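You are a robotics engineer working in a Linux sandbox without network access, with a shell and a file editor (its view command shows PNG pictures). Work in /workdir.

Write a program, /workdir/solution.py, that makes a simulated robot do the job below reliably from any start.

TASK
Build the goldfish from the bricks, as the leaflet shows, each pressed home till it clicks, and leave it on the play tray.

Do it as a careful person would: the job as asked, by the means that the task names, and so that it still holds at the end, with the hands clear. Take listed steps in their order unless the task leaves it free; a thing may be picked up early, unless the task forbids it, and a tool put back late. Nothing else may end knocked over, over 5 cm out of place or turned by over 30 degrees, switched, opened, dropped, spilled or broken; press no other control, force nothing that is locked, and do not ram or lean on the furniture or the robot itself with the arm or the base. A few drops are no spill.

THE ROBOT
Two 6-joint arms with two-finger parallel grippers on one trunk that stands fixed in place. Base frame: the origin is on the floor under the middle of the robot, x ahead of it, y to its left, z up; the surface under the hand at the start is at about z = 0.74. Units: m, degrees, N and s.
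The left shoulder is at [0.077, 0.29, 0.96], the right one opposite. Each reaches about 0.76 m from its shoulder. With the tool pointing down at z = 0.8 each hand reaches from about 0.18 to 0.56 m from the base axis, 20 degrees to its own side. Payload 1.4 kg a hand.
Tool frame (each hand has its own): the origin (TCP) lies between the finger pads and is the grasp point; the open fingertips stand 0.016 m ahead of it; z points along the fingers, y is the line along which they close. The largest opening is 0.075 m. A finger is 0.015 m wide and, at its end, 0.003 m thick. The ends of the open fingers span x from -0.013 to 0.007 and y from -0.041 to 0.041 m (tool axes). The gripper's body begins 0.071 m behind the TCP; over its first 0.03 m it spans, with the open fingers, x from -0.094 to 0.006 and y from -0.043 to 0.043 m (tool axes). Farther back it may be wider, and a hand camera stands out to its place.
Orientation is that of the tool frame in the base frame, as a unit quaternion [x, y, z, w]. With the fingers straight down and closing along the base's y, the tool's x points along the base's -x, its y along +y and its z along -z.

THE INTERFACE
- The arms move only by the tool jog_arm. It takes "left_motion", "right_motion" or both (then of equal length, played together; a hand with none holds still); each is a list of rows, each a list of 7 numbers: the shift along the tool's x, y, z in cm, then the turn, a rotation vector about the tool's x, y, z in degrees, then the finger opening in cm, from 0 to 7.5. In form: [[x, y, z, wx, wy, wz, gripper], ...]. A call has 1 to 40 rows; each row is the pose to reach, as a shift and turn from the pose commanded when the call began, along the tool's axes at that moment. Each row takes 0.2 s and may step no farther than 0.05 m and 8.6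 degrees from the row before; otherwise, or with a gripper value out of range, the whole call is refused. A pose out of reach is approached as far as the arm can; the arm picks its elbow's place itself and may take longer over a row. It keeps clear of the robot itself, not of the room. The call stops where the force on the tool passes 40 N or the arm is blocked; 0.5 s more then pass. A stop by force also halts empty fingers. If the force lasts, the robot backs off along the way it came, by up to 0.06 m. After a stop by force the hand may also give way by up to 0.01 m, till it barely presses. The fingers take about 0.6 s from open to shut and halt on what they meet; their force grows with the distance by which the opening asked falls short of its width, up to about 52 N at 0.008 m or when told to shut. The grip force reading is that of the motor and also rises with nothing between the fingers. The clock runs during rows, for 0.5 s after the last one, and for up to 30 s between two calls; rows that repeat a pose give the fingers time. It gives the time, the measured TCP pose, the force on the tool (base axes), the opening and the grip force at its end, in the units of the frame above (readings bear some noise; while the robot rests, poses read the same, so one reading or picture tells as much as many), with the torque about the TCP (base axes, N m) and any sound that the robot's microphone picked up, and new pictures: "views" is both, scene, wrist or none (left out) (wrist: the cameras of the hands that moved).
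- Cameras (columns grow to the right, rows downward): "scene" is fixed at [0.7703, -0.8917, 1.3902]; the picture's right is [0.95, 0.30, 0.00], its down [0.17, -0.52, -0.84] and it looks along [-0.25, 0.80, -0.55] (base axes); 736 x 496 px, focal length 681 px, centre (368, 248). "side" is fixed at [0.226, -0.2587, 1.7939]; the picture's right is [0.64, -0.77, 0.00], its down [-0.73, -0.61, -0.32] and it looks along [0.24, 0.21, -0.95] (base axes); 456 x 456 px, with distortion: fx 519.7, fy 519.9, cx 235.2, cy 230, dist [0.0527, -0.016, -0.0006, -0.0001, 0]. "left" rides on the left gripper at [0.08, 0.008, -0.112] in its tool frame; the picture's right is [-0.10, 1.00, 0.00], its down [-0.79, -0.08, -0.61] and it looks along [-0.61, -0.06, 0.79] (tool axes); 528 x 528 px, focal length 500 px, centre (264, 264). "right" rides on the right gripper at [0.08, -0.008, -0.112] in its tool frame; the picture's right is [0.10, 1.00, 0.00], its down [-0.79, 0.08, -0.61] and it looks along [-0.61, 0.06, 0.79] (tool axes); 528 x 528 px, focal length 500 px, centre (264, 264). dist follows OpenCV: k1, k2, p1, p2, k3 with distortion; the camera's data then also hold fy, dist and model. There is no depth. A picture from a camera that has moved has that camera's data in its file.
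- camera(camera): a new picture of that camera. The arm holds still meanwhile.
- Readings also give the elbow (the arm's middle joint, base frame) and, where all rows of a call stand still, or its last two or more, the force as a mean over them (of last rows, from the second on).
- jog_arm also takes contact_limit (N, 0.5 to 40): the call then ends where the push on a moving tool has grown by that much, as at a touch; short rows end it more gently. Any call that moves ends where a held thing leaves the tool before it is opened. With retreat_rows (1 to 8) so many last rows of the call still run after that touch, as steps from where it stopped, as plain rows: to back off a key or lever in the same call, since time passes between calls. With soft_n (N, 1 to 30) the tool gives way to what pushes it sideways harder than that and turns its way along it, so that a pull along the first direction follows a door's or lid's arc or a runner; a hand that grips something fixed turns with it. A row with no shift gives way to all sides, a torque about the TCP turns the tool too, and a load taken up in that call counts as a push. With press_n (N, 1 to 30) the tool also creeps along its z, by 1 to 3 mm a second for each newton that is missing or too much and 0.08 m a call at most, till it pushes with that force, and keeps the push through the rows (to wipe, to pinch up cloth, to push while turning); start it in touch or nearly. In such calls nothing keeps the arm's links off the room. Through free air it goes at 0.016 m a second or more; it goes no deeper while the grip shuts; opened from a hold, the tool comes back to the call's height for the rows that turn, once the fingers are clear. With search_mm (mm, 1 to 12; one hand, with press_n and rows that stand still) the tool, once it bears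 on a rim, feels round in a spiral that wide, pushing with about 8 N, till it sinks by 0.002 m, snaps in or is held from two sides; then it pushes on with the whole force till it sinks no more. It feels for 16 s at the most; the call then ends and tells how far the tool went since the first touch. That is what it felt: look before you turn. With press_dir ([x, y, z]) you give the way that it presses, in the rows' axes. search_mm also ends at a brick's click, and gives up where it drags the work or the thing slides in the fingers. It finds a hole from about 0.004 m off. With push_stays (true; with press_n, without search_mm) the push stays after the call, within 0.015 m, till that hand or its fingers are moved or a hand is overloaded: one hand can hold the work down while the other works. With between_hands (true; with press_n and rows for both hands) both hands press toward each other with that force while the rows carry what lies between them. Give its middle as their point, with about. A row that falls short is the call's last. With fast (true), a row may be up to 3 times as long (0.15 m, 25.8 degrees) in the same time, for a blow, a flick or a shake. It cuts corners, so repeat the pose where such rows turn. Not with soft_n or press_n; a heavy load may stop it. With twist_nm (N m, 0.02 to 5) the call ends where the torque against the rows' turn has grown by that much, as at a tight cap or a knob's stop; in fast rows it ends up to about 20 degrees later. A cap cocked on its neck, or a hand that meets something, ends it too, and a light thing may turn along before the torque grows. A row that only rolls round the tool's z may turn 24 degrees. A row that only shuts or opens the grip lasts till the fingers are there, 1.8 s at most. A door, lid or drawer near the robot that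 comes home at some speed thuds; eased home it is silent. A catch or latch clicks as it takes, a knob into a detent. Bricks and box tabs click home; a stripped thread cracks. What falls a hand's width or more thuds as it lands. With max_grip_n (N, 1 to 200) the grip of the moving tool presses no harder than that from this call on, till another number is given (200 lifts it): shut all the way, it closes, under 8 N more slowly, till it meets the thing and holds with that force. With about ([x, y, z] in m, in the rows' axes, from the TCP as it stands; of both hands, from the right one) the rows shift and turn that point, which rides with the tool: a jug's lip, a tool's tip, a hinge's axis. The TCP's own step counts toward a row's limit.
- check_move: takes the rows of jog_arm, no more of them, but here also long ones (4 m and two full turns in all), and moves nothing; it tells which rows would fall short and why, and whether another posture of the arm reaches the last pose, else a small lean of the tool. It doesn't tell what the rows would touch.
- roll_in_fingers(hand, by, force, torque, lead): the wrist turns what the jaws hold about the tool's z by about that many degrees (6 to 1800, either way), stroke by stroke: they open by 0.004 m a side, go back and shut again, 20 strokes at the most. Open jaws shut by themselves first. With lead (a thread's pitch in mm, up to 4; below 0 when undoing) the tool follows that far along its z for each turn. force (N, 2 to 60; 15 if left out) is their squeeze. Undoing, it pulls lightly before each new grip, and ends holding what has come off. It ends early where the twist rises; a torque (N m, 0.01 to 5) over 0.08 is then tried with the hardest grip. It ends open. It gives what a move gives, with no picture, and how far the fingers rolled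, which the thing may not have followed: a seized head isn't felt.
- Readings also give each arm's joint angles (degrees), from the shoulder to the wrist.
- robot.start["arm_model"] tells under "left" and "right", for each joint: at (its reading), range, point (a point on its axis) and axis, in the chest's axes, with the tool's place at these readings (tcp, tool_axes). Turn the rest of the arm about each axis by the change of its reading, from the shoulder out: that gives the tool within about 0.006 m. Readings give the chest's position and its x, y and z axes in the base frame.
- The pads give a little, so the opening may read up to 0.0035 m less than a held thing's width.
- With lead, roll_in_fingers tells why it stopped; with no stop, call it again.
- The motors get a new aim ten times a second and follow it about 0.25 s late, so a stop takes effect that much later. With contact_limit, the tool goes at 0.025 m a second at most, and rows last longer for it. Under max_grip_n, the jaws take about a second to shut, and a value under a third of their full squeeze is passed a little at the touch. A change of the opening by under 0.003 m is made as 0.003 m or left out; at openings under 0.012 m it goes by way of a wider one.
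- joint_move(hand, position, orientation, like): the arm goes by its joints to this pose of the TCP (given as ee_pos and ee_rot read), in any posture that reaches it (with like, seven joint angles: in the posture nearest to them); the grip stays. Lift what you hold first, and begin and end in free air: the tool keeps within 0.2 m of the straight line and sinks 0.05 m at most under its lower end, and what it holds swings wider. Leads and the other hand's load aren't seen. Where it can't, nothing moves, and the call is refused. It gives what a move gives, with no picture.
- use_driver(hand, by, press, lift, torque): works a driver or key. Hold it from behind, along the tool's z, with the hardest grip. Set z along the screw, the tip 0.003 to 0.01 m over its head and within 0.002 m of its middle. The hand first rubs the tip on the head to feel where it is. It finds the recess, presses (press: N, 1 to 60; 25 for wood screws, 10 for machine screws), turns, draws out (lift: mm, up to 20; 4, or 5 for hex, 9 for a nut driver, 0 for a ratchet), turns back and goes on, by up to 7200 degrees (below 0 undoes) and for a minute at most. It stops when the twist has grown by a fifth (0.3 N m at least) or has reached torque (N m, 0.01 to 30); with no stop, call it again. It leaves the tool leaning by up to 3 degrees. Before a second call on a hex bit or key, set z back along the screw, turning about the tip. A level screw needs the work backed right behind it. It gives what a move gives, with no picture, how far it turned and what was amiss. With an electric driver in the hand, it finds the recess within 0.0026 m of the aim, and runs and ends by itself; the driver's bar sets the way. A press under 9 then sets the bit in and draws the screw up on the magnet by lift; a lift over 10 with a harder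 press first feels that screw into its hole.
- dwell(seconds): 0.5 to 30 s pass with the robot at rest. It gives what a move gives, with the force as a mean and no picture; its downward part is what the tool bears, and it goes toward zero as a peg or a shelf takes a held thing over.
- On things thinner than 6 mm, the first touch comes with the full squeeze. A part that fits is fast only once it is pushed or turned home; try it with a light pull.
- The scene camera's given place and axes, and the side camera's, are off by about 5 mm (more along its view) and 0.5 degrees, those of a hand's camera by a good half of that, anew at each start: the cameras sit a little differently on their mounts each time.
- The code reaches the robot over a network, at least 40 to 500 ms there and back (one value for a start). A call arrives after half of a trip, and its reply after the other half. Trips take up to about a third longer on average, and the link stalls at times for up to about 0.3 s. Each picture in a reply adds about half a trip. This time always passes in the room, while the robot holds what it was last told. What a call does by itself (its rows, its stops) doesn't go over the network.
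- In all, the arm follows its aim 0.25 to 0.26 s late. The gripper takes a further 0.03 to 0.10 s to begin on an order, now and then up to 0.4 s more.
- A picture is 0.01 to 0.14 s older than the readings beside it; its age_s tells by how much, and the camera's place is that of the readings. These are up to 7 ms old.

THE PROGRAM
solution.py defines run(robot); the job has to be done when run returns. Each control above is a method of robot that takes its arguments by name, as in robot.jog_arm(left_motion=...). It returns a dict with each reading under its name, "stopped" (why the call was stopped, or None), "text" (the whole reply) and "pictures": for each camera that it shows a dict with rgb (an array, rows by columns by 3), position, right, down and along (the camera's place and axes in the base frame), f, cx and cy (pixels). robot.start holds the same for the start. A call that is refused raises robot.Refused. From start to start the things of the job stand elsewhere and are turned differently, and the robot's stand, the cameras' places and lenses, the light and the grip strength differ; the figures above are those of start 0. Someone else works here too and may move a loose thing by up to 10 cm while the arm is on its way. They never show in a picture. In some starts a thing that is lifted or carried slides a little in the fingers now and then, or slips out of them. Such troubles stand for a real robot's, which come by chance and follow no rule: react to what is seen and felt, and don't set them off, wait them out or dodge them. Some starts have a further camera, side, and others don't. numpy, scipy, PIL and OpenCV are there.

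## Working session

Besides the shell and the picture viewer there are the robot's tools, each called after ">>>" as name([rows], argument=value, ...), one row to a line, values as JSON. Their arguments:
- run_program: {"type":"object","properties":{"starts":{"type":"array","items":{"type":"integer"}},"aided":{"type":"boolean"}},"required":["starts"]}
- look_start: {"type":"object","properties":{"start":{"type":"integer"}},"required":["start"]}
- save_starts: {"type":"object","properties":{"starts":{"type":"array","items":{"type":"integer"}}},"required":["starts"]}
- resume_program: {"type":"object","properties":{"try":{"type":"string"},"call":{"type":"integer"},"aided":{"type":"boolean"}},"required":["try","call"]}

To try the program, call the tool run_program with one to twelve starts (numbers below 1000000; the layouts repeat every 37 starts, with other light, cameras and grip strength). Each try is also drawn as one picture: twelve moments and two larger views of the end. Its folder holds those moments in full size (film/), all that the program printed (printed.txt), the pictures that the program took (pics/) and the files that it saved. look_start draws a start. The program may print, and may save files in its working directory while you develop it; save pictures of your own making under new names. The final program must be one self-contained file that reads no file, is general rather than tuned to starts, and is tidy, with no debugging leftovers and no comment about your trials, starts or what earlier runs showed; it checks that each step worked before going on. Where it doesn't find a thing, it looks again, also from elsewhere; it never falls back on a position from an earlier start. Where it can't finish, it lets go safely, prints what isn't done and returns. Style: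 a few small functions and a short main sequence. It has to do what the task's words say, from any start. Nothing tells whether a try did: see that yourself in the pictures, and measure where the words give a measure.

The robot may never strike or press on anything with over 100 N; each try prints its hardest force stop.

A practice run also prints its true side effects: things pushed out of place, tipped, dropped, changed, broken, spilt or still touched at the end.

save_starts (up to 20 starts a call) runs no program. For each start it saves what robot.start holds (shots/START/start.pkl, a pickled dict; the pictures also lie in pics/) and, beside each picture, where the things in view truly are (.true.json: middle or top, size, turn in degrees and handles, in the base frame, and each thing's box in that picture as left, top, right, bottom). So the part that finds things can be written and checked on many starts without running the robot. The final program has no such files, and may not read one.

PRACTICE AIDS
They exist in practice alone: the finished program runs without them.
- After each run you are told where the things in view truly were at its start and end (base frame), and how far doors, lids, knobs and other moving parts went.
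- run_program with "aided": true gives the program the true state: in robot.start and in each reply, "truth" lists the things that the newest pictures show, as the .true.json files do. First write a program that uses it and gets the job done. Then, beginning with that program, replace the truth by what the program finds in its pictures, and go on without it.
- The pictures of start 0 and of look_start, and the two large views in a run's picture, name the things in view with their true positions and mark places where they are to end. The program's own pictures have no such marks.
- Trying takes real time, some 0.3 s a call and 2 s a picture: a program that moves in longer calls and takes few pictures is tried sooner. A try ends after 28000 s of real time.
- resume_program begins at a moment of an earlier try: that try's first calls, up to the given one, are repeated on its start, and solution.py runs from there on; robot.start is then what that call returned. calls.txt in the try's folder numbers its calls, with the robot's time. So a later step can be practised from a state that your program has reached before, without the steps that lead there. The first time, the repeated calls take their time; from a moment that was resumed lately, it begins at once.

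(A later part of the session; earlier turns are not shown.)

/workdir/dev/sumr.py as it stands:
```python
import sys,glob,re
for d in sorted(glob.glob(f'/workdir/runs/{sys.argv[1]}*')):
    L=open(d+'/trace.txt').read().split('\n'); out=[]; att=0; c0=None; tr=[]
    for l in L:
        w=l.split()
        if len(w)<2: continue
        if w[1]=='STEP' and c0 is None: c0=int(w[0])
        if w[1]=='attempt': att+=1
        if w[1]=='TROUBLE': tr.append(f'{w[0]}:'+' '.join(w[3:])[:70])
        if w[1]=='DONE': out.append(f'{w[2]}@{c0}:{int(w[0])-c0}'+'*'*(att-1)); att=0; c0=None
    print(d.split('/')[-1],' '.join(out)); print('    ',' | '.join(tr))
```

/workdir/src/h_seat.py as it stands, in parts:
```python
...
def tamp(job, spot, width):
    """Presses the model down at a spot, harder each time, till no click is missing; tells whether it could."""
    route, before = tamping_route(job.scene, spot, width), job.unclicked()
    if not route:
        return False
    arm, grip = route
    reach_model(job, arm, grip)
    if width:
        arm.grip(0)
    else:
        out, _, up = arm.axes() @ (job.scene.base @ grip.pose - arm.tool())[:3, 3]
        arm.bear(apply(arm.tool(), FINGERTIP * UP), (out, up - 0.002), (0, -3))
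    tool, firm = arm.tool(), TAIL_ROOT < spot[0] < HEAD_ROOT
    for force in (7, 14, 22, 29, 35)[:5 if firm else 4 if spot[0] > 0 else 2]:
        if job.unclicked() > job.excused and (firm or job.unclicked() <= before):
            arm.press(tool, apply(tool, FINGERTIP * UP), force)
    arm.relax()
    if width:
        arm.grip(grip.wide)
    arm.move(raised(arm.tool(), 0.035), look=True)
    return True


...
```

>>> run_program(starts=[555,556,558,562,563,565,566,567,569,570,572,574])

```text
start 555: the program ran to its end; ended at 1075 s after 420 calls; force stops 0; side effects: none; picture: runs/028_start555/film.png
truly, at the start (base frame, m): play tray top [0.532, -0.088, 0.744], turned -89.0 degrees; blue base plate middle [0.465, -0.091, 0.749], turned 92.0 degrees; light blue two-by-three brick middle [0.617, -0.066, 0.756], turned -89.0 degrees; green round brick middle [0.437, -0.229, 0.756], turned -87.0 degrees; white two-by-four building plate middle [0.489, 0.173, 0.749], turned -86.0 degrees; green round plate middle [0.499, -0.231, 0.749], turned 93.0 degrees; orange two-by-four brick middle [0.549, 0.176, 0.756], turned 93.0 degrees; orange two-by-three brick middle [0.561, -0.297, 0.756], turned 94.0 degrees; yellow two-by-four building plate middle [0.499, -0.31, 0.749], turned 92.0 degrees; orange two-by-three building plate middle [0.616, 0.012, 0.749], turned -90.0 degrees; orange two-by-four building plate middle [0.612, 0.174, 0.749], turned -88.0 degrees; orange two-by-two brick middle [0.439, -0.295, 0.756], turned -91.0 degrees; orange two-by-two sloped brick middle [0.557, -0.231, 0.756], turned -90.0 degrees; red two-by-two sloped brick middle [0.493, 0.096, 0.756], turned 89.0 degrees; white one-by-two brick middle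 [0.418, 0.191, 0.756], turned -92.0 degrees; black round brick middle [0.419, 0.134, 0.756], turned 93.0 degrees
truly, at the end (base frame, m): play tray top [0.532, -0.088, 0.744], turned -89.0 degrees; blue base plate middle [0.461, -0.091, 0.749], turned 93.0 degrees; light blue two-by-three brick middle [0.461, -0.083, 0.762], turned 93.0 degrees; green round brick middle [0.463, -0.139, 0.762], turned -87.0 degrees; white two-by-four building plate middle [0.461, -0.091, 0.775], turned -87.0 degrees; green round plate middle [0.463, -0.139, 0.775], turned -177.0 degrees; orange two-by-four brick middle [0.463, -0.123, 0.788], turned -87.0 degrees; orange two-by-three brick middle [0.46, -0.067, 0.788], turned 93.0 degrees; yellow two-by-four building plate middle [0.461, -0.091, 0.801], turned -177.0 degrees; orange two-by-three building plate middle [0.459, -0.051, 0.8], turned -87.0 degrees; orange two-by-four building plate middle [0.463, -0.139, 0.801], turned 93.0 degrees; orange two-by-two brick middle [0.461, -0.091, 0.813], turned -87.0 degrees; orange two-by-two sloped brick middle [0.463, -0.123, 0.813], turned -87.0 degrees; red two-by-two sloped brick middle [0.464, -0.155, 0.813], turned 93.0 degrees; black round brick middle [0.467, -0.051, 0.813], turned 41.0 degrees; black round brick middle [0.451, -0.051, 0.813], turned -162.0 degrees
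The goldfish is built.
real time 1666 in calls 1490 calls 421 pictures 311 clock 1075.1
BUILT 17

start 556: the program ran to its end; ended at 1018 s after 362 calls; force stops 0; side effects: none; picture: runs/028_start556/film.png
truly, at the start (base frame, m): play tray top [0.518, 0.089, 0.744], turned 88.0 degrees; blue base plate middle [0.585, 0.088, 0.749], turned -91.0 degrees; light blue two-by-three brick middle [0.431, 0.071, 0.756], turned 87.0 degrees; green round brick middle [0.621, 0.224, 0.756], turned 89.0 degrees; white two-by-four building plate middle [0.546, -0.174, 0.749], turned 91.0 degrees; green round plate middle [0.559, 0.23, 0.749], turned -90.0 degrees; orange two-by-four brick middle [0.486, -0.174, 0.756], turned -91.0 degrees; orange two-by-three brick middle [0.5, 0.3, 0.756], turned -89.0 degrees; yellow two-by-four building plate middle [0.563, 0.309, 0.749], turned -92.0 degrees; orange two-by-three building plate middle [0.428, -0.006, 0.749], turned 87.0 degrees; orange two-by-four building plate middle [0.423, -0.168, 0.749], turned 89.0 degrees; orange two-by-two brick middle [0.622, 0.291, 0.756], turned 85.0 degrees; orange two-by-two sloped brick middle [0.5, 0.233, 0.756], turned 86.0 degrees; red two-by-two sloped brick middle [0.547, -0.097, 0.756], turned -95.0 degrees; white one-by-two brick middle [0.616, -0.196, 0.756], turned 85.0 degrees; black round brick middle [0.618, -0.139, 0.756], turned -90.0 degrees
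truly, at the end (base frame, m): play tray top [0.518, 0.089, 0.744], turned 88.0 degrees; blue base plate middle [0.492, 0.148, 0.749], turned -111.0 degrees; light blue two-by-three brick middle [0.495, 0.155, 0.762], turned 68.0 degrees; green round brick middle [0.474, 0.103, 0.762], turned 69.0 degrees; white two-by-four building plate middle [0.492, 0.148, 0.775], turned 69.0 degrees; green round plate middle [0.474, 0.103, 0.775], turned -111.0 degrees; orange two-by-four brick middle [0.48, 0.118, 0.788], turned -111.0 degrees; orange two-by-three brick middle [0.501, 0.17, 0.788], turned -112.0 degrees; yellow two-by-four building plate middle [0.492, 0.148, 0.801], turned 158.0 degrees; orange two-by-three building plate middle [0.507, 0.185, 0.801], turned 69.0 degrees; orange two-by-four building plate middle [0.474, 0.103, 0.801], turned 68.0 degrees; orange two-by-two brick middle [0.492, 0.148, 0.813], turned -22.0 degrees; orange two-by-two sloped brick middle [0.48, 0.118, 0.813], turned -112.0 degrees; red two-by-two sloped brick middle [0.469, 0.088, 0.813], turned 69.0 degrees; white one-by-two brick middle [0.623, -0.195, 0.756], turned 87.0 degrees; black round brick middle [0.619, -0.139, 0.756], turned -90.0 degrees
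Setback: the red 2x2 sloped brick isn't where it was
Setback: the white 1x2 brick can't be fetched from where it seems to lie
Setback: the white 1x2 brick isn't where it was
Setback: the white 1x2 brick isn't where it was
Setback: the white 1x2 brick can't be fetched from where it seems to lie
Setback: the white 1x2 brick can't be fetched from where it seems to lie
Setback: the white 1x2 brick can't be fetched from where it seems to lie
Not done; still to be fitted: white 1x2 brick, black 1x1 round brick, black 1x1 round brick, red 2x3 sloped brick, orange 2x2 sloped brick
real time 1542 in calls 1339 calls 363 pictures 268 clock 1018.2
BUILT 12

start 558: the program ran to its end; ended at 1394 s after 548 calls; force stops 0; side effects: none; picture: runs/028_start558/film.png
truly, at the start (base frame, m): play tray top [0.448, -0.025, 0.744], turned -102.0 degrees; blue base plate middle [0.382, -0.012, 0.749], turned 79.0 degrees; light blue two-by-three brick middle [0.536, -0.024, 0.756], turned -103.0 degrees; green round brick middle [0.323, -0.14, 0.756], turned -101.0 degrees; white two-by-four building plate middle [0.468, 0.239, 0.749], turned -99.0 degrees; green round plate middle [0.382, -0.156, 0.749], turned 79.0 degrees; orange two-by-four brick middle [0.527, 0.227, 0.756], turned 79.0 degrees; orange two-by-three brick middle [0.427, -0.236, 0.756], turned 81.0 degrees; yellow two-by-four building plate middle [0.363, -0.234, 0.749], turned 78.0 degrees; orange two-by-three building plate middle [0.553, 0.052, 0.749], turned -103.0 degrees; orange two-by-four building plate middle [0.588, 0.211, 0.749], turned -102.0 degrees; orange two-by-two brick middle [0.309, -0.204, 0.756], turned -105.0 degrees; orange two-by-two sloped brick middle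 [0.439, -0.17, 0.756], turned -104.0 degrees; red two-by-two sloped brick middle [0.454, 0.163, 0.756], turned 75.0 degrees; white one-by-two brick middle [0.404, 0.273, 0.756], turned -105.0 degrees; black round brick middle [0.391, 0.217, 0.756], turned 80.0 degrees
truly, at the end (base frame, m): play tray top [0.448, -0.026, 0.744], turned -102.0 degrees; blue base plate middle [0.382, -0.011, 0.749], turned 79.0 degrees; light blue two-by-three brick middle [0.381, -0.019, 0.762], turned -101.0 degrees; green round brick middle [0.391, 0.036, 0.762], turned -11.0 degrees; white two-by-four building plate middle [0.382, -0.011, 0.775], turned 79.0 degrees; green round plate middle [0.391, 0.036, 0.775], turned 79.0 degrees; orange two-by-four brick middle [0.388, 0.02, 0.788], turned 79.0 degrees; yellow two-by-four building plate middle [0.382, -0.011, 0.8], turned 169.0 degrees; orange two-by-three building plate middle [0.374, -0.051, 0.8], turned -101.0 degrees; orange two-by-four building plate middle [0.391, 0.036, 0.8], turned -101.0 degrees; orange two-by-two brick middle [0.382, -0.011, 0.813], turned -11.0 degrees; orange two-by-two sloped brick middle [0.376, -0.043, 0.832], turned -101.0 degrees; red two-by-two sloped brick middle [0.394, 0.051, 0.813], turned -101.0 degrees; white one-by-two brick middle [0.377, -0.035, 0.813], turned 169.0 degrees; black round brick middle [0.382, -0.052, 0.813], turned -50.0 degrees; black round brick middle [0.367, -0.049, 0.813], turned -120.0 degrees
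Setback: the orange 2x2 sloped brick can't be fetched from where it seems to lie
Setback: the red 2x3 sloped brick isn't where it was
All bricks are in place, but 1 of them weren't heard to click.
real time 2318 in calls 2056 calls 549 pictures 417 clock 1394.2
BUILT 17

start 562: the program ran to its end; ended at 1111 s after 412 calls; force stops 0; side effects: none; picture: runs/028_start562/film.png
truly, at the start (base frame, m): play tray top [0.499, 0.062, 0.744], turned -82.0 degrees; blue base plate middle [0.433, 0.051, 0.749], turned 99.0 degrees; light blue two-by-three brick middle [0.581, 0.095, 0.756], turned -82.0 degrees; green round brick middle [0.422, -0.089, 0.756], turned -80.0 degrees; white two-by-four building plate middle [0.424, 0.316, 0.749], turned -79.0 degrees; green round plate middle [0.484, -0.083, 0.749], turned 100.0 degrees; orange two-by-four brick middle [0.484, 0.327, 0.756], turned 100.0 degrees; orange two-by-three brick middle [0.554, -0.142, 0.756], turned 101.0 degrees; yellow two-by-four building plate middle [0.493, -0.162, 0.749], turned 99.0 degrees; orange two-by-three building plate middle [0.57, 0.172, 0.749], turned -83.0 degrees; orange two-by-four building plate middle [0.546, 0.333, 0.749], turned -81.0 degrees; orange two-by-two brick middle [0.432, -0.155, 0.756], turned -84.0 degrees; orange two-by-two sloped brick middle [0.542, -0.076, 0.756], turned -83.0 degrees; red two-by-two sloped brick middle [0.437, 0.241, 0.756], turned 96.0 degrees; white one-by-two brick middle [0.352, 0.326, 0.756], turned -85.0 degrees; black round brick middle [0.36, 0.269, 0.756], turned 101.0 degrees
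truly, at the end (base frame, m): play tray top [0.499, 0.062, 0.744], turned -82.0 degrees; blue base plate middle [0.426, 0.052, 0.749], turned 97.0 degrees; light blue two-by-three brick middle [0.427, 0.044, 0.762], turned -83.0 degrees; green round brick middle [0.42, 0.099, 0.762], turned -83.0 degrees; white two-by-four building plate middle [0.426, 0.052, 0.775], turned 97.0 degrees; green round plate middle [0.42, 0.099, 0.775], turned 7.0 degrees; orange two-by-four brick middle [0.422, 0.083, 0.788], turned 97.0 degrees; orange two-by-three brick middle [0.428, 0.028, 0.788], turned 97.0 degrees; yellow two-by-four building plate middle [0.425, 0.052, 0.801], turned -173.0 degrees; orange two-by-three building plate middle [0.43, 0.012, 0.8], turned -83.0 degrees; orange two-by-four building plate middle [0.419, 0.099, 0.801], turned 97.0 degrees; orange two-by-two brick middle [0.425, 0.052, 0.813], turned -83.0 degrees; orange two-by-two sloped brick middle [0.429, 0.019, 0.833], turned -83.0 degrees; red two-by-two sloped brick middle [0.417, 0.115, 0.813], turned -83.0 degrees; white one-by-two brick middle [0.428, 0.028, 0.813], turned -173.0 degrees; black round brick middle [0.438, 0.013, 0.813], turned -5.0 degrees
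The goldfish is built.
real time 1898 in calls 1724 calls 413 pictures 321 clock 1111.2
BUILT 17

start 563: the program ran to its end; ended at 876 s after 354 calls; force stops 0; side effects: none; picture: runs/028_start563/film.png
truly, at the start (base frame, m): play tray top [0.486, 0.087, 0.744], turned -83.0 degrees; blue base plate middle [0.42, 0.077, 0.749], turned 99.0 degrees; light blue two-by-three brick middle [0.568, 0.119, 0.756], turned -83.0 degrees; green round brick middle [0.407, -0.063, 0.756], turned -81.0 degrees; white two-by-four building plate middle [0.415, 0.343, 0.749], turned -79.0 degrees; green round plate middle [0.468, -0.058, 0.749], turned 99.0 degrees; orange two-by-four brick middle [0.475, 0.352, 0.756], turned 99.0 degrees; orange two-by-three brick middle [0.538, -0.118, 0.756], turned 100.0 degrees; yellow two-by-four building plate middle [0.477, -0.137, 0.749], turned 98.0 degrees; orange two-by-three building plate middle [0.559, 0.196, 0.749], turned -83.0 degrees; orange two-by-four building plate middle [0.537, 0.357, 0.749], turned -82.0 degrees; orange two-by-two brick middle [0.416, -0.129, 0.756], turned -85.0 degrees; orange two-by-two sloped brick middle [0.526, -0.052, 0.756], turned -84.0 degrees; red two-by-two sloped brick middle [0.427, 0.266, 0.756], turned 95.0 degrees; white one-by-two brick middle [0.343, 0.353, 0.756], turned -86.0 degrees; black round brick middle [0.35, 0.296, 0.756], turned 100.0 degrees
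truly, at the end (base frame, m): play tray top [0.486, 0.087, 0.744], turned -83.0 degrees; blue base plate middle [0.42, 0.072, 0.749], turned 96.0 degrees; light blue two-by-three brick middle [0.421, 0.065, 0.762], turned -84.0 degrees; green round brick middle [0.415, 0.12, 0.762], turned 6.0 degrees; white two-by-four building plate middle [0.42, 0.073, 0.775], turned 96.0 degrees; green round plate middle [0.415, 0.12, 0.775], turned -174.0 degrees; orange two-by-four brick middle [0.417, 0.104, 0.788], turned 96.0 degrees; orange two-by-three brick middle [0.423, 0.049, 0.788], turned 96.0 degrees; yellow two-by-four building plate middle [0.42, 0.072, 0.801], turned -174.0 degrees; orange two-by-three building plate middle [0.425, 0.033, 0.8], turned -84.0 degrees; orange two-by-four building plate middle [0.415, 0.12, 0.801], turned 96.0 degrees; orange two-by-two brick middle [0.42, 0.072, 0.813], turned -84.0 degrees; orange two-by-two sloped brick middle [0.424, 0.04, 0.833], turned -84.0 degrees; red two-by-two sloped brick middle [0.414, 0.136, 0.813], turned -84.0 degrees; white one-by-two brick middle [0.423, 0.048, 0.813], turned -174.0 degrees; black round brick middle [0.433, 0.033, 0.813], turned 105.0 degrees
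The goldfish is built.
real time 1538 in calls 1380 calls 355 pictures 280 clock 875.4
BUILT 17

start 565: the program ran to its end; ended at 1225 s after 485 calls; force stops 0; side effects: none; picture: runs/028_start565/film.png
truly, at the start (base frame, m): play tray top [0.482, 0.106, 0.744], turned 104.0 degrees; blue base plate middle [0.546, 0.123, 0.749], turned -75.0 degrees; light blue two-by-three brick middle [0.403, 0.066, 0.756], turned 103.0 degrees; green round brick middle [0.544, 0.264, 0.756], turned 105.0 degrees; white two-by-four building plate middle [0.58, -0.14, 0.749], turned 107.0 degrees; green round plate middle [0.483, 0.253, 0.749], turned -74.0 degrees; orange two-by-four brick middle [0.522, -0.155, 0.756], turned -75.0 degrees; orange two-by-three brick middle [0.408, 0.304, 0.756], turned -73.0 degrees; yellow two-by-four building plate middle [0.466, 0.331, 0.749], turned -76.0 degrees; orange two-by-three building plate middle [0.421, -0.01, 0.749], turned 103.0 degrees; orange two-by-four building plate middle [0.461, -0.167, 0.749], turned 104.0 degrees; orange two-by-two brick middle [0.528, 0.328, 0.756], turned 101.0 degrees; orange two-by-two sloped brick middle [0.426, 0.24, 0.756], turned 102.0 degrees; red two-by-two sloped brick middle [0.56, -0.065, 0.756], turned -79.0 degrees; white one-by-two brick middle [0.653, -0.142, 0.756], turned 101.0 degrees; black round brick middle [0.64, -0.086, 0.756], turned -74.0 degrees
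truly, at the end (base frame, m): play tray top [0.482, 0.106, 0.744], turned 104.0 degrees; blue base plate middle [0.512, 0.121, 0.749], turned -103.0 degrees; light blue two-by-three brick middle [0.514, 0.129, 0.762], turned 77.0 degrees; green round brick middle [0.501, 0.074, 0.762], turned 77.0 degrees; white two-by-four building plate middle [0.512, 0.121, 0.775], turned -103.0 degrees; green round plate middle [0.501, 0.074, 0.775], turned -13.0 degrees; orange two-by-four brick middle [0.505, 0.09, 0.788], turned 77.0 degrees; orange two-by-three brick middle [0.518, 0.144, 0.788], turned 77.0 degrees; yellow two-by-four building plate middle [0.512, 0.121, 0.801], turned -13.0 degrees; orange two-by-three building plate middle [0.521, 0.16, 0.8], turned -103.0 degrees; orange two-by-four building plate middle [0.501, 0.074, 0.8], turned -103.0 degrees; orange two-by-two brick middle [0.512, 0.121, 0.813], turned 77.0 degrees; orange two-by-two sloped brick middle [0.505, 0.09, 0.813], turned -103.0 degrees; red two-by-two sloped brick middle [0.498, 0.059, 0.813], turned 77.0 degrees; white one-by-two brick middle [0.518, 0.144, 0.813], turned 167.0 degrees; black round brick middle [0.529, 0.158, 0.813], turned -112.0 degrees
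Setback: the white 1x2 brick isn't where it was
The goldfish is built.
real time 1888 in calls 1720 calls 486 pictures 349 clock 1224.5
BUILT 17

start 566: the program ran to its end; ended at 1560 s after 591 calls; force stops 0; side effects: none; picture: runs/028_start566/film.png
truly, at the start (base frame, m): play tray top [0.513, 0.205, 0.744], turned 92.0 degrees; blue base plate middle [0.58, 0.209, 0.749], turned -87.0 degrees; light blue two-by-three brick middle [0.428, 0.181, 0.756], turned 92.0 degrees; green round brick middle [0.606, 0.347, 0.756], turned 94.0 degrees; white two-by-four building plate middle [0.56, -0.056, 0.749], turned 95.0 degrees; green round plate middle [0.544, 0.348, 0.749], turned -86.0 degrees; orange two-by-four brick middle [0.5, -0.06, 0.756], turned -86.0 degrees; orange two-by-three brick middle [0.48, 0.413, 0.756], turned -85.0 degrees; yellow two-by-four building plate middle [0.542, 0.427, 0.749], turned -87.0 degrees; orange two-by-three building plate middle [0.431, 0.103, 0.749], turned 91.0 degrees; orange two-by-four building plate middle [0.437, -0.059, 0.749], turned 93.0 degrees; orange two-by-two brick middle [0.602, 0.413, 0.756], turned 90.0 degrees; orange two-by-two sloped brick middle [0.485, 0.347, 0.756], turned 91.0 degrees; red two-by-two sloped brick middle [0.555, 0.021, 0.756], turned -90.0 degrees; white one-by-two brick middle [0.631, -0.073, 0.756], turned 89.0 degrees; black round brick middle [0.63, -0.016, 0.756], turned -86.0 degrees
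truly, at the end (base frame, m): play tray top [0.514, 0.204, 0.744], turned 92.0 degrees; blue base plate middle [0.53, 0.204, 0.749], turned -107.0 degrees; light blue two-by-three brick middle [0.528, 0.196, 0.762], turned 73.0 degrees; green round brick middle [0.544, 0.25, 0.762], turned 73.0 degrees; white two-by-four building plate middle [0.53, 0.204, 0.775], turned 73.0 degrees; green round plate middle [0.544, 0.25, 0.775], turned 163.0 degrees; orange two-by-four brick middle [0.539, 0.235, 0.788], turned -107.0 degrees; orange two-by-three brick middle [0.523, 0.181, 0.788], turned 73.0 degrees; yellow two-by-four building plate middle [0.53, 0.204, 0.8], turned 163.0 degrees; orange two-by-three building plate middle [0.518, 0.166, 0.8], turned 73.0 degrees; orange two-by-four building plate middle [0.544, 0.25, 0.801], turned -107.0 degrees; orange two-by-two brick middle [0.53, 0.204, 0.813], turned 163.0 degrees; orange two-by-two sloped brick middle [0.539, 0.235, 0.813], turned 73.0 degrees; red two-by-two sloped brick middle [0.548, 0.265, 0.813], turned -107.0 degrees; white one-by-two brick middle [0.523, 0.181, 0.813], turned -17.0 degrees; black round brick middle [0.526, 0.163, 0.813], turned -98.0 degrees
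All bricks are in place, but 1 of them weren't heard to click.
real time 2508 in calls 2347 calls 592 pictures 464 clock 1559.7
BUILT 17

start 567: the program ran to its end; ended at 1017 s after 451 calls; force stops 0; side effects: none; picture: runs/028_start567/film.png
truly, at the start (base frame, m): play tray top [0.504, -0.004, 0.744], turned -88.0 degrees; blue base plate middle [0.438, -0.008, 0.749], turned 93.0 degrees; light blue two-by-three brick middle [0.59, 0.019, 0.756], turned -89.0 degrees; green round brick middle [0.411, -0.146, 0.756], turned -87.0 degrees; white two-by-four building plate middle [0.458, 0.256, 0.749], turned -85.0 degrees; green round plate middle [0.473, -0.148, 0.749], turned 94.0 degrees; orange two-by-four brick middle [0.518, 0.26, 0.756], turned 93.0 degrees; orange two-by-three brick middle [0.537, -0.213, 0.756], turned 95.0 degrees; yellow two-by-four building plate middle [0.474, -0.227, 0.749], turned 92.0 degrees; orange two-by-three building plate middle [0.587, 0.097, 0.749], turned -89.0 degrees; orange two-by-four building plate middle [0.581, 0.259, 0.749], turned -87.0 degrees; orange two-by-two brick middle [0.414, -0.213, 0.756], turned -91.0 degrees; orange two-by-two sloped brick middle [0.532, -0.147, 0.756], turned -90.0 degrees; red two-by-two sloped brick middle [0.463, 0.18, 0.756], turned 89.0 degrees; white one-by-two brick middle [0.387, 0.273, 0.756], turned -91.0 degrees; black round brick middle [0.389, 0.216, 0.756], turned 94.0 degrees
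truly, at the end (base frame, m): play tray top [0.505, -0.005, 0.744], turned -88.0 degrees; blue base plate middle [0.443, -0.023, 0.749], turned 93.0 degrees; light blue two-by-three brick middle [0.443, -0.016, 0.762], turned -88.0 degrees; green round brick middle [0.445, -0.071, 0.762], turned -178.0 degrees; white two-by-four building plate middle [0.443, -0.023, 0.775], turned -88.0 degrees; green round plate middle [0.445, -0.071, 0.775], turned 3.0 degrees; orange two-by-four brick middle [0.445, -0.055, 0.788], turned 92.0 degrees; orange two-by-three brick middle [0.442, 0.001, 0.788], turned 92.0 degrees; yellow two-by-four building plate middle [0.443, -0.023, 0.801], turned -178.0 degrees; orange two-by-three building plate middle [0.442, 0.017, 0.8], turned 92.0 degrees; orange two-by-four building plate middle [0.445, -0.071, 0.8], turned 92.0 degrees; orange two-by-two brick middle [0.443, -0.023, 0.813], turned -88.0 degrees; orange two-by-two sloped brick middle [0.445, -0.055, 0.813], turned -87.0 degrees; red two-by-two sloped brick middle [0.446, -0.087, 0.813], turned 92.0 degrees; white one-by-two brick middle [0.442, 0.001, 0.813], turned -178.0 degrees; black round brick middle [0.45, 0.017, 0.813], turned 6.0 degrees
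The goldfish is built.
real time 1736 in calls 1564 calls 452 pictures 355 clock 1017.4
BUILT 17

start 569: the program ran to its end; ended at 1016 s after 412 calls; force stops 0; side effects: none; picture: runs/028_start569/film.png
truly, at the start (base frame, m): play tray top [0.507, 0.006, 0.744], turned -99.0 degrees; blue base plate middle [0.441, 0.014, 0.749], turned 83.0 degrees; light blue two-by-three brick middle [0.595, 0.013, 0.756], turned -99.0 degrees; green round brick middle [0.389, -0.117, 0.756], turned -97.0 degrees; white two-by-four building plate middle [0.509, 0.271, 0.749], turned -95.0 degrees; green round plate middle [0.45, -0.13, 0.749], turned 83.0 degrees; orange two-by-four brick middle [0.569, 0.263, 0.756], turned 83.0 degrees; orange two-by-three brick middle [0.5, -0.206, 0.756], turned 84.0 degrees; yellow two-by-four building plate middle [0.436, -0.208, 0.749], turned 82.0 degrees; orange two-by-three building plate middle [0.607, 0.09, 0.749], turned -99.0 degrees; orange two-by-four building plate middle [0.631, 0.25, 0.749], turned -98.0 degrees; orange two-by-two brick middle [0.38, -0.183, 0.756], turned -101.0 degrees; orange two-by-two sloped brick middle [0.508, -0.139, 0.756], turned -100.0 degrees; red two-by-two sloped brick middle [0.5, 0.194, 0.756], turned 79.0 degrees; white one-by-two brick middle [0.443, 0.3, 0.756], turned -102.0 degrees; black round brick middle [0.434, 0.244, 0.756], turned 84.0 degrees
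truly, at the end (base frame, m): play tray top [0.507, 0.006, 0.744], turned -99.0 degrees; blue base plate middle [0.441, 0.012, 0.749], turned 81.0 degrees; light blue two-by-three brick middle [0.44, 0.004, 0.762], turned -99.0 degrees; green round brick middle [0.448, 0.059, 0.762], turned -99.0 degrees; white two-by-four building plate middle [0.441, 0.012, 0.775], turned 81.0 degrees; green round plate middle [0.448, 0.059, 0.775], turned 171.0 degrees; orange two-by-four brick middle [0.446, 0.043, 0.788], turned 81.0 degrees; orange two-by-three brick middle [0.437, -0.012, 0.788], turned 81.0 degrees; yellow two-by-four building plate middle [0.441, 0.011, 0.801], turned 171.0 degrees; orange two-by-three building plate middle [0.435, -0.028, 0.8], turned 81.0 degrees; orange two-by-four building plate middle [0.448, 0.059, 0.8], turned -99.0 degrees; orange two-by-two brick middle [0.441, 0.012, 0.813], turned -9.0 degrees; orange two-by-two sloped brick middle [0.436, -0.021, 0.833], turned -99.0 degrees; red two-by-two sloped brick middle [0.451, 0.075, 0.813], turned -99.0 degrees; white one-by-two brick middle [0.437, -0.012, 0.813], turned 171.0 degrees; black round brick middle [0.427, -0.027, 0.813], turned 70.0 degrees
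The goldfish is built.
real time 1651 in calls 1486 calls 413 pictures 312 clock 1015.4
BUILT 17

start 570: the program ran to its end; ended at 1074 s after 469 calls; force stops 0; side effects: none; picture: runs/028_start570/film.png
truly, at the start (base frame, m): play tray top [0.521, -0.021, 0.744], turned -94.0 degrees; blue base plate middle [0.454, -0.017, 0.749], turned 87.0 degrees; light blue two-by-three brick middle [0.608, -0.006, 0.756], turned -95.0 degrees; green round brick middle [0.414, -0.152, 0.756], turned -93.0 degrees; white two-by-four building plate middle [0.502, 0.243, 0.749], turned -91.0 degrees; green round plate middle [0.475, -0.16, 0.749], turned 88.0 degrees; orange two-by-four brick middle [0.563, 0.241, 0.756], turned 87.0 degrees; orange two-by-three brick middle [0.531, -0.232, 0.756], turned 89.0 degrees; yellow two-by-four building plate middle [0.468, -0.239, 0.749], turned 86.0 degrees; orange two-by-three building plate middle [0.614, 0.071, 0.749], turned -95.0 degrees; orange two-by-four building plate middle [0.625, 0.233, 0.749], turned -93.0 degrees; orange two-by-two brick middle [0.41, -0.218, 0.756], turned -97.0 degrees; orange two-by-two sloped brick middle [0.533, -0.165, 0.756], turned -96.0 degrees; red two-by-two sloped brick middle [0.499, 0.166, 0.756], turned 83.0 degrees; white one-by-two brick middle [0.434, 0.268, 0.756], turned -97.0 degrees; black round brick middle [0.429, 0.211, 0.756], turned 88.0 degrees
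truly, at the end (base frame, m): play tray top [0.522, -0.021, 0.744], turned -94.0 degrees; blue base plate middle [0.452, -0.016, 0.749], turned 87.0 degrees; light blue two-by-three brick middle [0.453, -0.008, 0.762], turned -93.0 degrees; green round brick middle [0.45, -0.064, 0.762], turned 177.0 degrees; white two-by-four building plate middle [0.452, -0.016, 0.775], turned -93.0 degrees; green round plate middle [0.449, -0.064, 0.775], turned 87.0 degrees; orange two-by-four brick middle [0.45, -0.048, 0.788], turned -93.0 degrees; orange two-by-three brick middle [0.453, 0.008, 0.788], turned 87.0 degrees; yellow two-by-four building plate middle [0.452, -0.016, 0.801], turned 177.0 degrees; orange two-by-three building plate middle [0.454, 0.024, 0.8], turned 87.0 degrees; orange two-by-four building plate middle [0.449, -0.064, 0.801], turned 87.0 degrees; orange two-by-two brick middle [0.452, -0.016, 0.813], turned -93.0 degrees; orange two-by-two sloped brick middle [0.45, -0.048, 0.813], turned -93.0 degrees; red two-by-two sloped brick middle [0.448, -0.08, 0.813], turned 87.0 degrees; white one-by-two brick middle [0.453, 0.008, 0.813], turned 177.0 degrees; black round brick middle [0.462, 0.024, 0.813], turned -2.0 degrees
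The goldfish is built.
real time 1946 in calls 1751 calls 470 pictures 371 clock 1074.0
BUILT 17

start 572: the program ran to its end; ended at 1573 s after 705 calls; force stops 0; side effects: none; picture: runs/028_start572/film.png
truly, at the start (base frame, m): play tray top [0.506, 0.071, 0.744], turned 70.0 degrees; blue base plate middle [0.569, 0.05, 0.749], turned -109.0 degrees; light blue two-by-three brick middle [0.418, 0.08, 0.756], turned 70.0 degrees; green round brick middle [0.645, 0.169, 0.756], turned 72.0 degrees; white two-by-four building plate middle [0.453, -0.189, 0.749], turned 73.0 degrees; green round plate middle [0.587, 0.193, 0.749], turned -108.0 degrees; orange two-by-four brick middle [0.395, -0.17, 0.756], turned -108.0 degrees; orange two-by-three brick middle [0.553, 0.277, 0.756], turned -107.0 degrees; yellow two-by-four building plate middle [0.616, 0.267, 0.749], turned -109.0 degrees; orange two-by-three building plate middle [0.391, 0.007, 0.749], turned 69.0 degrees; orange two-by-four building plate middle [0.337, -0.146, 0.749], turned 71.0 degrees; orange two-by-two brick middle [0.666, 0.231, 0.756], turned 68.0 degrees; orange two-by-two sloped brick middle [0.533, 0.213, 0.756], turned 69.0 degrees; red two-by-two sloped brick middle [0.476, -0.115, 0.756], turned -112.0 degrees; white one-by-two brick middle [0.512, -0.23, 0.756], turned 67.0 degrees; black round brick middle [0.532, -0.177, 0.756], turned -107.0 degrees
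truly, at the end (base frame, m): play tray top [0.506, 0.071, 0.744], turned 70.0 degrees; blue base plate middle [0.494, 0.019, 0.749], turned -109.0 degrees; light blue two-by-three brick middle [0.491, 0.012, 0.762], turned 71.0 degrees; green round brick middle [0.51, 0.064, 0.762], turned -109.0 degrees; white two-by-four building plate middle [0.494, 0.019, 0.775], turned 71.0 degrees; green round plate middle [0.51, 0.064, 0.775], turned -109.0 degrees; orange two-by-four brick middle [0.505, 0.049, 0.788], turned -109.0 degrees; orange two-by-three brick middle [0.486, -0.004, 0.788], turned 71.0 degrees; yellow two-by-four building plate middle [0.494, 0.019, 0.8], turned 161.0 degrees; orange two-by-three building plate middle [0.481, -0.019, 0.801], turned 71.0 degrees; orange two-by-four building plate middle [0.51, 0.064, 0.8], turned 71.0 degrees; orange two-by-two brick middle [0.494, 0.019, 0.813], turned 71.0 degrees; orange two-by-two sloped brick middle [0.505, 0.049, 0.813], turned 70.0 degrees; red two-by-two sloped brick middle [0.515, 0.079, 0.814], turned -109.0 degrees; white one-by-two brick middle [0.486, -0.003, 0.813], turned 161.0 degrees; black round brick middle [0.488, -0.021, 0.813], turned -97.0 degrees
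Setback: the fingers didn't get round the brick
Setback: the fingers didn't get round the brick
All bricks are in place, but 1 of them weren't heard to click.
real time 2698 in calls 2476 calls 706 pictures 561 clock 1572.8
BUILT 17

start 574: the program ran to its end; ended at 1120 s after 421 calls; force stops 0; side effects: none; picture: runs/028_start574/film.png
truly, at the start (base frame, m): play tray top [0.518, -0.021, 0.744], turned 95.0 degrees; blue base plate middle [0.585, -0.014, 0.749], turned -84.0 degrees; light blue two-by-three brick middle [0.434, -0.048, 0.756], turned 94.0 degrees; green round brick middle [0.605, 0.125, 0.756], turned 96.0 degrees; white two-by-four building plate middle [0.577, -0.279, 0.749], turned 98.0 degrees; green round plate middle [0.543, 0.124, 0.749], turned -84.0 degrees; orange two-by-four brick middle [0.517, -0.285, 0.756], turned -84.0 degrees; orange two-by-three brick middle [0.477, 0.187, 0.756], turned -82.0 degrees; yellow two-by-four building plate middle [0.538, 0.203, 0.749], turned -85.0 degrees; orange two-by-three building plate middle [0.44, -0.126, 0.749], turned 94.0 degrees; orange two-by-four building plate middle [0.454, -0.287, 0.749], turned 95.0 degrees; orange two-by-two brick middle [0.599, 0.191, 0.756], turned 92.0 degrees; orange two-by-two sloped brick middle [0.484, 0.12, 0.756], turned 93.0 degrees; red two-by-two sloped brick middle [0.568, -0.203, 0.756], turned -88.0 degrees; white one-by-two brick middle [0.648, -0.293, 0.756], turned 92.0 degrees; black round brick middle [0.644, -0.236, 0.756], turned -83.0 degrees
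truly, at the end (base frame, m): play tray top [0.518, -0.021, 0.744], turned 95.0 degrees; blue base plate middle [0.51, -0.076, 0.749], turned -83.0 degrees; light blue two-by-three brick middle [0.511, -0.084, 0.762], turned 97.0 degrees; green round brick middle [0.504, -0.029, 0.762], turned 97.0 degrees; white two-by-four building plate middle [0.51, -0.076, 0.775], turned -83.0 degrees; green round plate middle [0.504, -0.029, 0.775], turned -83.0 degrees; orange two-by-four brick middle [0.506, -0.045, 0.788], turned 97.0 degrees; orange two-by-three brick middle [0.513, -0.1, 0.788], turned -83.0 degrees; yellow two-by-four building plate middle [0.51, -0.076, 0.801], turned -173.0 degrees; orange two-by-three building plate middle [0.515, -0.116, 0.8], turned -83.0 degrees; orange two-by-four building plate middle [0.504, -0.029, 0.801], turned 97.0 degrees; orange two-by-two brick middle [0.51, -0.076, 0.813], turned 7.0 degrees; orange two-by-two sloped brick middle [0.514, -0.108, 0.833], turned -83.0 degrees; red two-by-two sloped brick middle [0.502, -0.013, 0.813], turned -83.0 degrees; white one-by-two brick middle [0.513, -0.1, 0.813], turned -173.0 degrees; black round brick middle [0.522, -0.115, 0.813], turned 56.0 degrees
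Setback: the black 1x1 round brick isn't where it was
The goldfish is built.
real time 1721 in calls 1559 calls 422 pictures 314 clock 1119.4
BUILT 17
```

```bash
cd /workdir && python dev/sumr.py 028 && for s in 558 566 572; do echo == $s; grep -E "STEP|tamped|heard|TROUBLE" runs/028_start$s/trace.txt | awk '{$1=$1};1' | sed -E 's/heard: //; s/unclicked /u/; s/STEP ([0-9]+).*/\nS\1/; s/tamped //' | tr '\n' ';' | sed 's/;S/\nS/g' | cut -c1-700; echo; done
```

```text
028_start555 1@23:19 2@42:30 3@72:15 4@87:28* 5@115:32 6@147:18 7@165:16 8@181:29 9@210:27 10@237:14 11@251:15 12@266:31 13@297:21 14@318:21 15@339:31 16@370:30 17@400:19
     
028_start556 1@31:26 2@57:13 3@70:17 4@87:47** 5@134:31 6@165:14 7@179:18 8@197:30* 9@227:19 10@246:14 11@260:20 12@280:44
     290:see_brick the red 2x2 sloped brick isn't where it was | 324:fetch the white 1x2 brick can't be fetched from where it seems to lie | 334:see_brick the white 1x2 brick isn't where it was | 345:see_brick the white 1x2 brick isn't where it was | 350:fetch the white 1x2 brick can't be fetched from where it seems to lie | 355:fetch the white 1x2 brick can't be fetched from where it seems to lie | 361:fetch the white 1x2 brick can't be fetched from where it seems to lie
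028_start558 1@22:28 2@50:23* 3@73:15 4@88:14 5@102:15 6@117:18 7@135:15 8@150:33 9@183:31 10@214:35 11@249:17 12@266:17 13@283:15 14@298:16 15@314:35 16@349:31 17@380:167
     214:fetch the orange 2x2 sloped brick can't be fetched from where it seems | 352:see_brick the red 2x3 sloped brick isn't where it was
028_start562 1@22:16 2@38:15 3@53:20 4@73:22 5@95:19 6@114:19 7@133:21 8@154:17 9@171:18 10@189:14 11@203:20* 12@223:18 13@241:16 14@257:15 15@272:75 16@347:18 17@365:46
     
028_start563 1@15:29 2@44:15 3@59:14 4@73:15 5@88:14 6@102:19 7@121:20 8@141:20 9@161:18 10@179:22 11@201:16 12@217:25 13@242:15 14@257:17 15@274:27 16@301:27 17@328:25
     
028_start565 1@23:15 2@38:18 3@56:18 4@74:31 5@105:30 6@135:33* 7@168:15 8@183:33 9@216:31* 10@247:22 11@269:13 12@282:32 13@314:35 14@349:40 15@389:36 16@425:30 17@455:29
     317:see_brick the white 1x2 brick isn't where it was
028_start566 1@21:15 2@36:12 3@48:15 4@63:39** 5@102:26 6@128:19 7@147:15 8@162:19 9@181:14 10@195:18 11@213:25* 12@238:26 13@264:29 14@293:28 15@321:34 16@355:63* 17@418:172*
     
028_start567 1@17:17 2@34:27 3@61:17 4@78:48**** 5@126:22 6@148:25 7@173:17 8@190:27 9@217:25 10@242:33 11@275:19 12@294:15 13@309:22 14@331:30* 15@361:24 16@385:34* 17@419:31*
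     
028_start569 1@16:14 2@30:29 3@59:13 4@72:15 5@87:16 6@103:15 7@118:19 8@137:30 9@167:31* 10@198:23 11@221:19 12@240:29* 13@269:19 14@288:20 15@308:57 16@365:27 17@392:19
     
028_start570 1@16:15 2@31:27 3@58:16 4@74:36* 5@110:19 6@129:17 7@146:22 8@168:29 9@197:26 10@223:21 11@244:15 12@259:21 13@280:19 14@299:70**** 15@369:42 16@411:36* 17@447:21
     
028_start572 1@30:28 2@58:24 3@82:16 4@98:25* 5@123:16 6@139:20 7@159:23 8@182:16 9@198:19 10@217:27 11@244:28 12@272:96 13@368:28 14@396:45** 15@441:50 16@491:30* 17@521:183
     289:straddle the fingers didn't get round the brick | 302:straddle the fingers didn't get round the brick
028_start574 1@21:20 2@41:23 3@64:18 4@82:20 5@102:18 6@120:28 7@148:28 8@176:17 9@193:12 10@205:13 11@218:29 12@247:18 13@265:23 14@288:29 15@317:39 16@356:19 17@375:45
     318:see_brick the black 1x1 round brick isn't where it was
== 558
22 
S1;48 click;50 [2. 3.] 31 tip u0;50 
S2;70 click;73 
S3;85 click;88 
S4;99 click;102 
S5;114 click;117 
S6;132 click;135 
S7;147 click;150 
S8;180 click;183 
S9;211 click;214 
S10;214 TROUBLE in fetch the orange 2x2 sloped brick can't be fetched from where it seems to lie;224 
S10;247 click;249 [3.5 3. ] 82 tip u0;249 
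S11;263 click;266 
S12;280 click;283 
S13;294 click;298 
S14;311 click;314 
S15;346 click;349 
S16;352 TROUBLE in see_brick the red 2x3 sloped brick isn't where it was;357 
S16;377 click;380 
S17;401 pop;404 click;407 [6.5 3. ] 101 tip u1;419 [6.8 3. ] 83 clasp u1;429 [5.5 3. ] 101 tip u1;441 [4.8 3. ] 83 clasp u1;448 [0.5 3. ] 82 tip u1;459 [2. 3.] 73 tip u1;471 [3.2 3. ] 64 clasp u1;482 [6.5 3. ] 101 tip u1;494 [6.8 3. ] 83 clasp u1;505 [5.5 3. ] 101 tip u1;517 [4.8 3. ] 83 clasp u1;524 [0.5 3. ] 82 tip u1;535 [2. 3.] 73 tip u1;547 [3.2 3. ] 64 clasp u1;

== 566
21 
S1;33 click;36 
S2;45 click;48 
S3;60 click;63 
S4;99 click;102 
S5;125 click;128 
S6;144 click;147 
S7;159 click;162 
S8;178 click;181 
S9;192 click;195 
S10;210 click;213 
S11;235 click;238 
S12;261 click;264 
S13;290 click;293 
S14;318 click;321 
S15;352 click;355 
S16;379 pop;382 click;385 [5.5 3. ] 101 tip u1;398 [4.8 3. ] 83 clasp u1;408 [7.5 2.5] 82 tip u1;418 [7.5 3.5] 82 tip u1;418 
S17;439 click;452 [6.5 3. ] 101 tip u1;463 [6.8 3. ] 83 clasp u1;473 [5.5 3. ] 101 tip u1;485 [4.8 3. ] 83 clasp u1;493 [0.5 3. ] 82 tip u1;503 [2. 3.] 73 tip u1;515 [3.2 3. ] 64 clasp u1;526 [6.5 3. ] 101 tip u1;538 [6.8 3. ] 83 clasp u1;548 [5.5 3. ] 101 tip u1;559 [4.8 3. ] 83 clasp u1;567 [0.5 3. ] 82 tip u1;578 [2. 3.] 73 tip u1;590 [3.2 3. ] 64 clasp u1;

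== 572
30 
S1;55 click;58 
S2;79 click;82 
S3;95 click;98 
S4;120 click;123 
S5;136 click;139 
S6;156 click;159 
S7;179 click;182 
S8;195 click;198 
S9;214 click;217 
S10;231 click, pop;242 click;244 [3.5 3. ] 82 tip u0;244 
S11;269 click;272 
S12;289 TROUBLE in straddle the fingers didn't get round the brick;295 
S12;302 TROUBLE in straddle the fingers didn't get round the brick;307 
S12;335 [0.5 3. ] 82 tip u1;345 [2. 3.] 73 tip u1;355 [5. 3.] 82 tip u1;368 [3.5 3. ] 82 tip u1;368 
S13;394 click;396 [6.5 3. ] 82 tip u1;396 
S14;438 click;441 
S15;444 pop;460 pop;465 click;471 click;473 pop;475 [7.5 2.5] 82 tip u3;478 click;484 [7.5 3.5] 82 tip u2;489 click;491 [6.5 3. ] 82 tip u1;491 
S16;518 click;521 
S17;540 click;547 [6.5 3. ] 101 tip u1;560 [6.8 3. ] 83 clasp u1;571 [5.5 3. ] 101 tip u1;583 [4.8 3. ] 83 clasp u1;595 [0.5 3. ] 82 tip u1;606 [2. 3.] 73 tip u1;620 [3.2 3. ] 64 clasp u1;631 [6.5 3. ] 101 tip u1;645 [6.8 3. ] 83 clasp u1;655 [5.5 3. ] 101 tip u1;668 [4.8 3. ] 83 clasp u1;678 [0.5 3. ] 82 tip u1;689 [2. 3.] 73 tip u1;704 [3.2 3. ] 64 clasp u1;
```

```bash
cd /workdir && sed -n '/STEP 13/,$p' runs/028_start556/trace.txt | cut -c1-200
```

```text
324 STEP 13 white 1x2 brick
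324   rescue
324 MAKE ROOM
324   rescue
324 TROUBLE in fetch the white 1x2 brick can't be fetched from where it seems to lie
324 RECOVER
328 find_model [494.2 149.9 737.5  69.2   1.1] 0.56
328 level left [ 1.   -3.36 -1.44] [0.62 0.7  7.35] [495.9 152.3 744.   69.2   0. ]
329 noted left 3 of 5 []
329 strays [('white 1x2 brick', 0.6, array([406.9, 112.1, 780.2,  76.9, 149.2]))]
330 noted left 5 of 5 [('white 1x2 brick', 0.6)]
330 strays [('white 1x2 brick', 0.77, array([ 618.1, -196.3,  764.4,  121.1,  114.8]))]
330 plate [495.9 152.3 744.   69.2   0. ]
330 STEP 13 white 1x2 brick
330   rescue
330  take white 1x2 brick right yaw -90 tilt 156 tip [-0.   -0.61 10.96] at [ 618.1 -196.3  764.4  121.1  114.8]
333   see white 1x2 brick [16.53 -3.3  -9.74  3.25  1.83  1.37] 0.47
334 TROUBLE in see_brick the white 1x2 brick isn't where it was
334 RECOVER
338 find_model [492.2 146.8 741.8  68.7   0.5] 0.46
338 level right [-0.33 -1.43  1.49] [-0.62 -0.7   2.45] [493.5 147.  744.   68.7   0. ]
339 noted right 5 of 5 []
339 strays [('white 1x2 brick', 0.81, array([ 616. , -197.3,  762.1,   76.3,  136. ]))]
339 plate [493.5 147.  744.   68.7   0. ]
339 STEP 13 white 1x2 brick
339   rescue
339  take white 1x2 brick right yaw 0 tilt 148 tip [ 0.36  0.   10.18] at [ 616.  -197.3  762.1   76.3  136. ]
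340   see white 1x2 brick [ 1.17  4.08 -9.38 -3.3  -0.61  0.45] 0.13
341   see white 1x2 brick [ 5.19 -1.13  4.71 -0.22  0.25  1.82] 0.47
342   see white 1x2 brick [ 0.62  1.97 -1.34 -0.36 -0.11 -0.23] 0.47
343   see white 1x2 brick [-0.78 -1.33 -1.9   0.2  -0.02  0.6 ] 0.4
344   see white 1x2 brick [-3.02  3.56 -0.49 -1.52 -0.05  0.19] 0.39
345 TROUBLE in see_brick the white 1x2 brick isn't where it was
345 RECOVER
349 find_model [496.1 146.4 746.2  68.8   0.6] 0.49
349 level right [ 0.18 -1.07  1.48] [-0.62 -0.7   1.5 ] [494.5 146.6 744.   68.8   0. ]
350 noted right 5 of 5 [('white 1x2 brick', 0.67)]
350 strays [('white 1x2 brick', 0.73, array([ 646.2, -212.9,  744.3,   83.6,  133. ]))]
350 plate [494.5 146.6 744.   68.8   0. ]
350 STEP 13 white 1x2 brick
350   rescue
350 MAKE ROOM
350   rescue
350 TROUBLE in fetch the white 1x2 brick can't be fetched from where it seems to lie
350 RECOVER
354 find_model [490.9 147.9 742.   68.9   0.8] 0.46
354 level right [-0.46 -1.49  1.49] [-0.62 -0.7   2.  ] [492.8 147.6 744.   68.9   0. ]
355 noted right 5 of 5 [('white 1x2 brick', 0.53)]
355 strays [('white 1x2 brick', 0.77, array([ 632.3, -197.7,  750.6,    1.6,   91.2]))]
355 plate [492.8 147.6 744.   68.9   0. ]
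355 STEP 13 white 1x2 brick
355   rescue
355 MAKE ROOM
355   rescue
355 TROUBLE in fetch the white 1x2 brick can't be fetched from where it seems to lie
355 RECOVER
359 find_model [493.2 147.4 743.7  68.8   0. ] 0.46
359 level right [-0.5  -1.48  1.49] [-0.62 -0.7   2.31] [493.3 147.4 744.   68.8   0. ]
360 noted right 4 of 5 [('black 1x1 round brick', 0.64)]
360 strays [('black 1x1 round brick', 0.95, array([ 616. , -138.8,  755.3, -125.4,  161.8])), ('black 1x1 round brick', 0.92, array([611.3, -97.6, 742.2,  65.6,  73.2])), ('white 1x2 brick', 0.59, arr
361 noted right 5 of 5 [('white 1x2 brick', 0.59)]
361 strays [('black 1x1 round brick', 0.95, array([ 616. , -138.8,  755.3, -125.4,  161.8])), ('black 1x1 round brick', 0.92, array([611.3, -97.6, 742.2,  65.6,  73.2])), ('white 1x2 brick', 0.74, arr
361 plate [493.3 147.4 744.   68.8   0. ]
361 STEP 13 white 1x2 brick
361   rescue
361 MAKE ROOM
361   rescue
361 TROUBLE in fetch the white 1x2 brick can't be fetched from where it seems to lie
```

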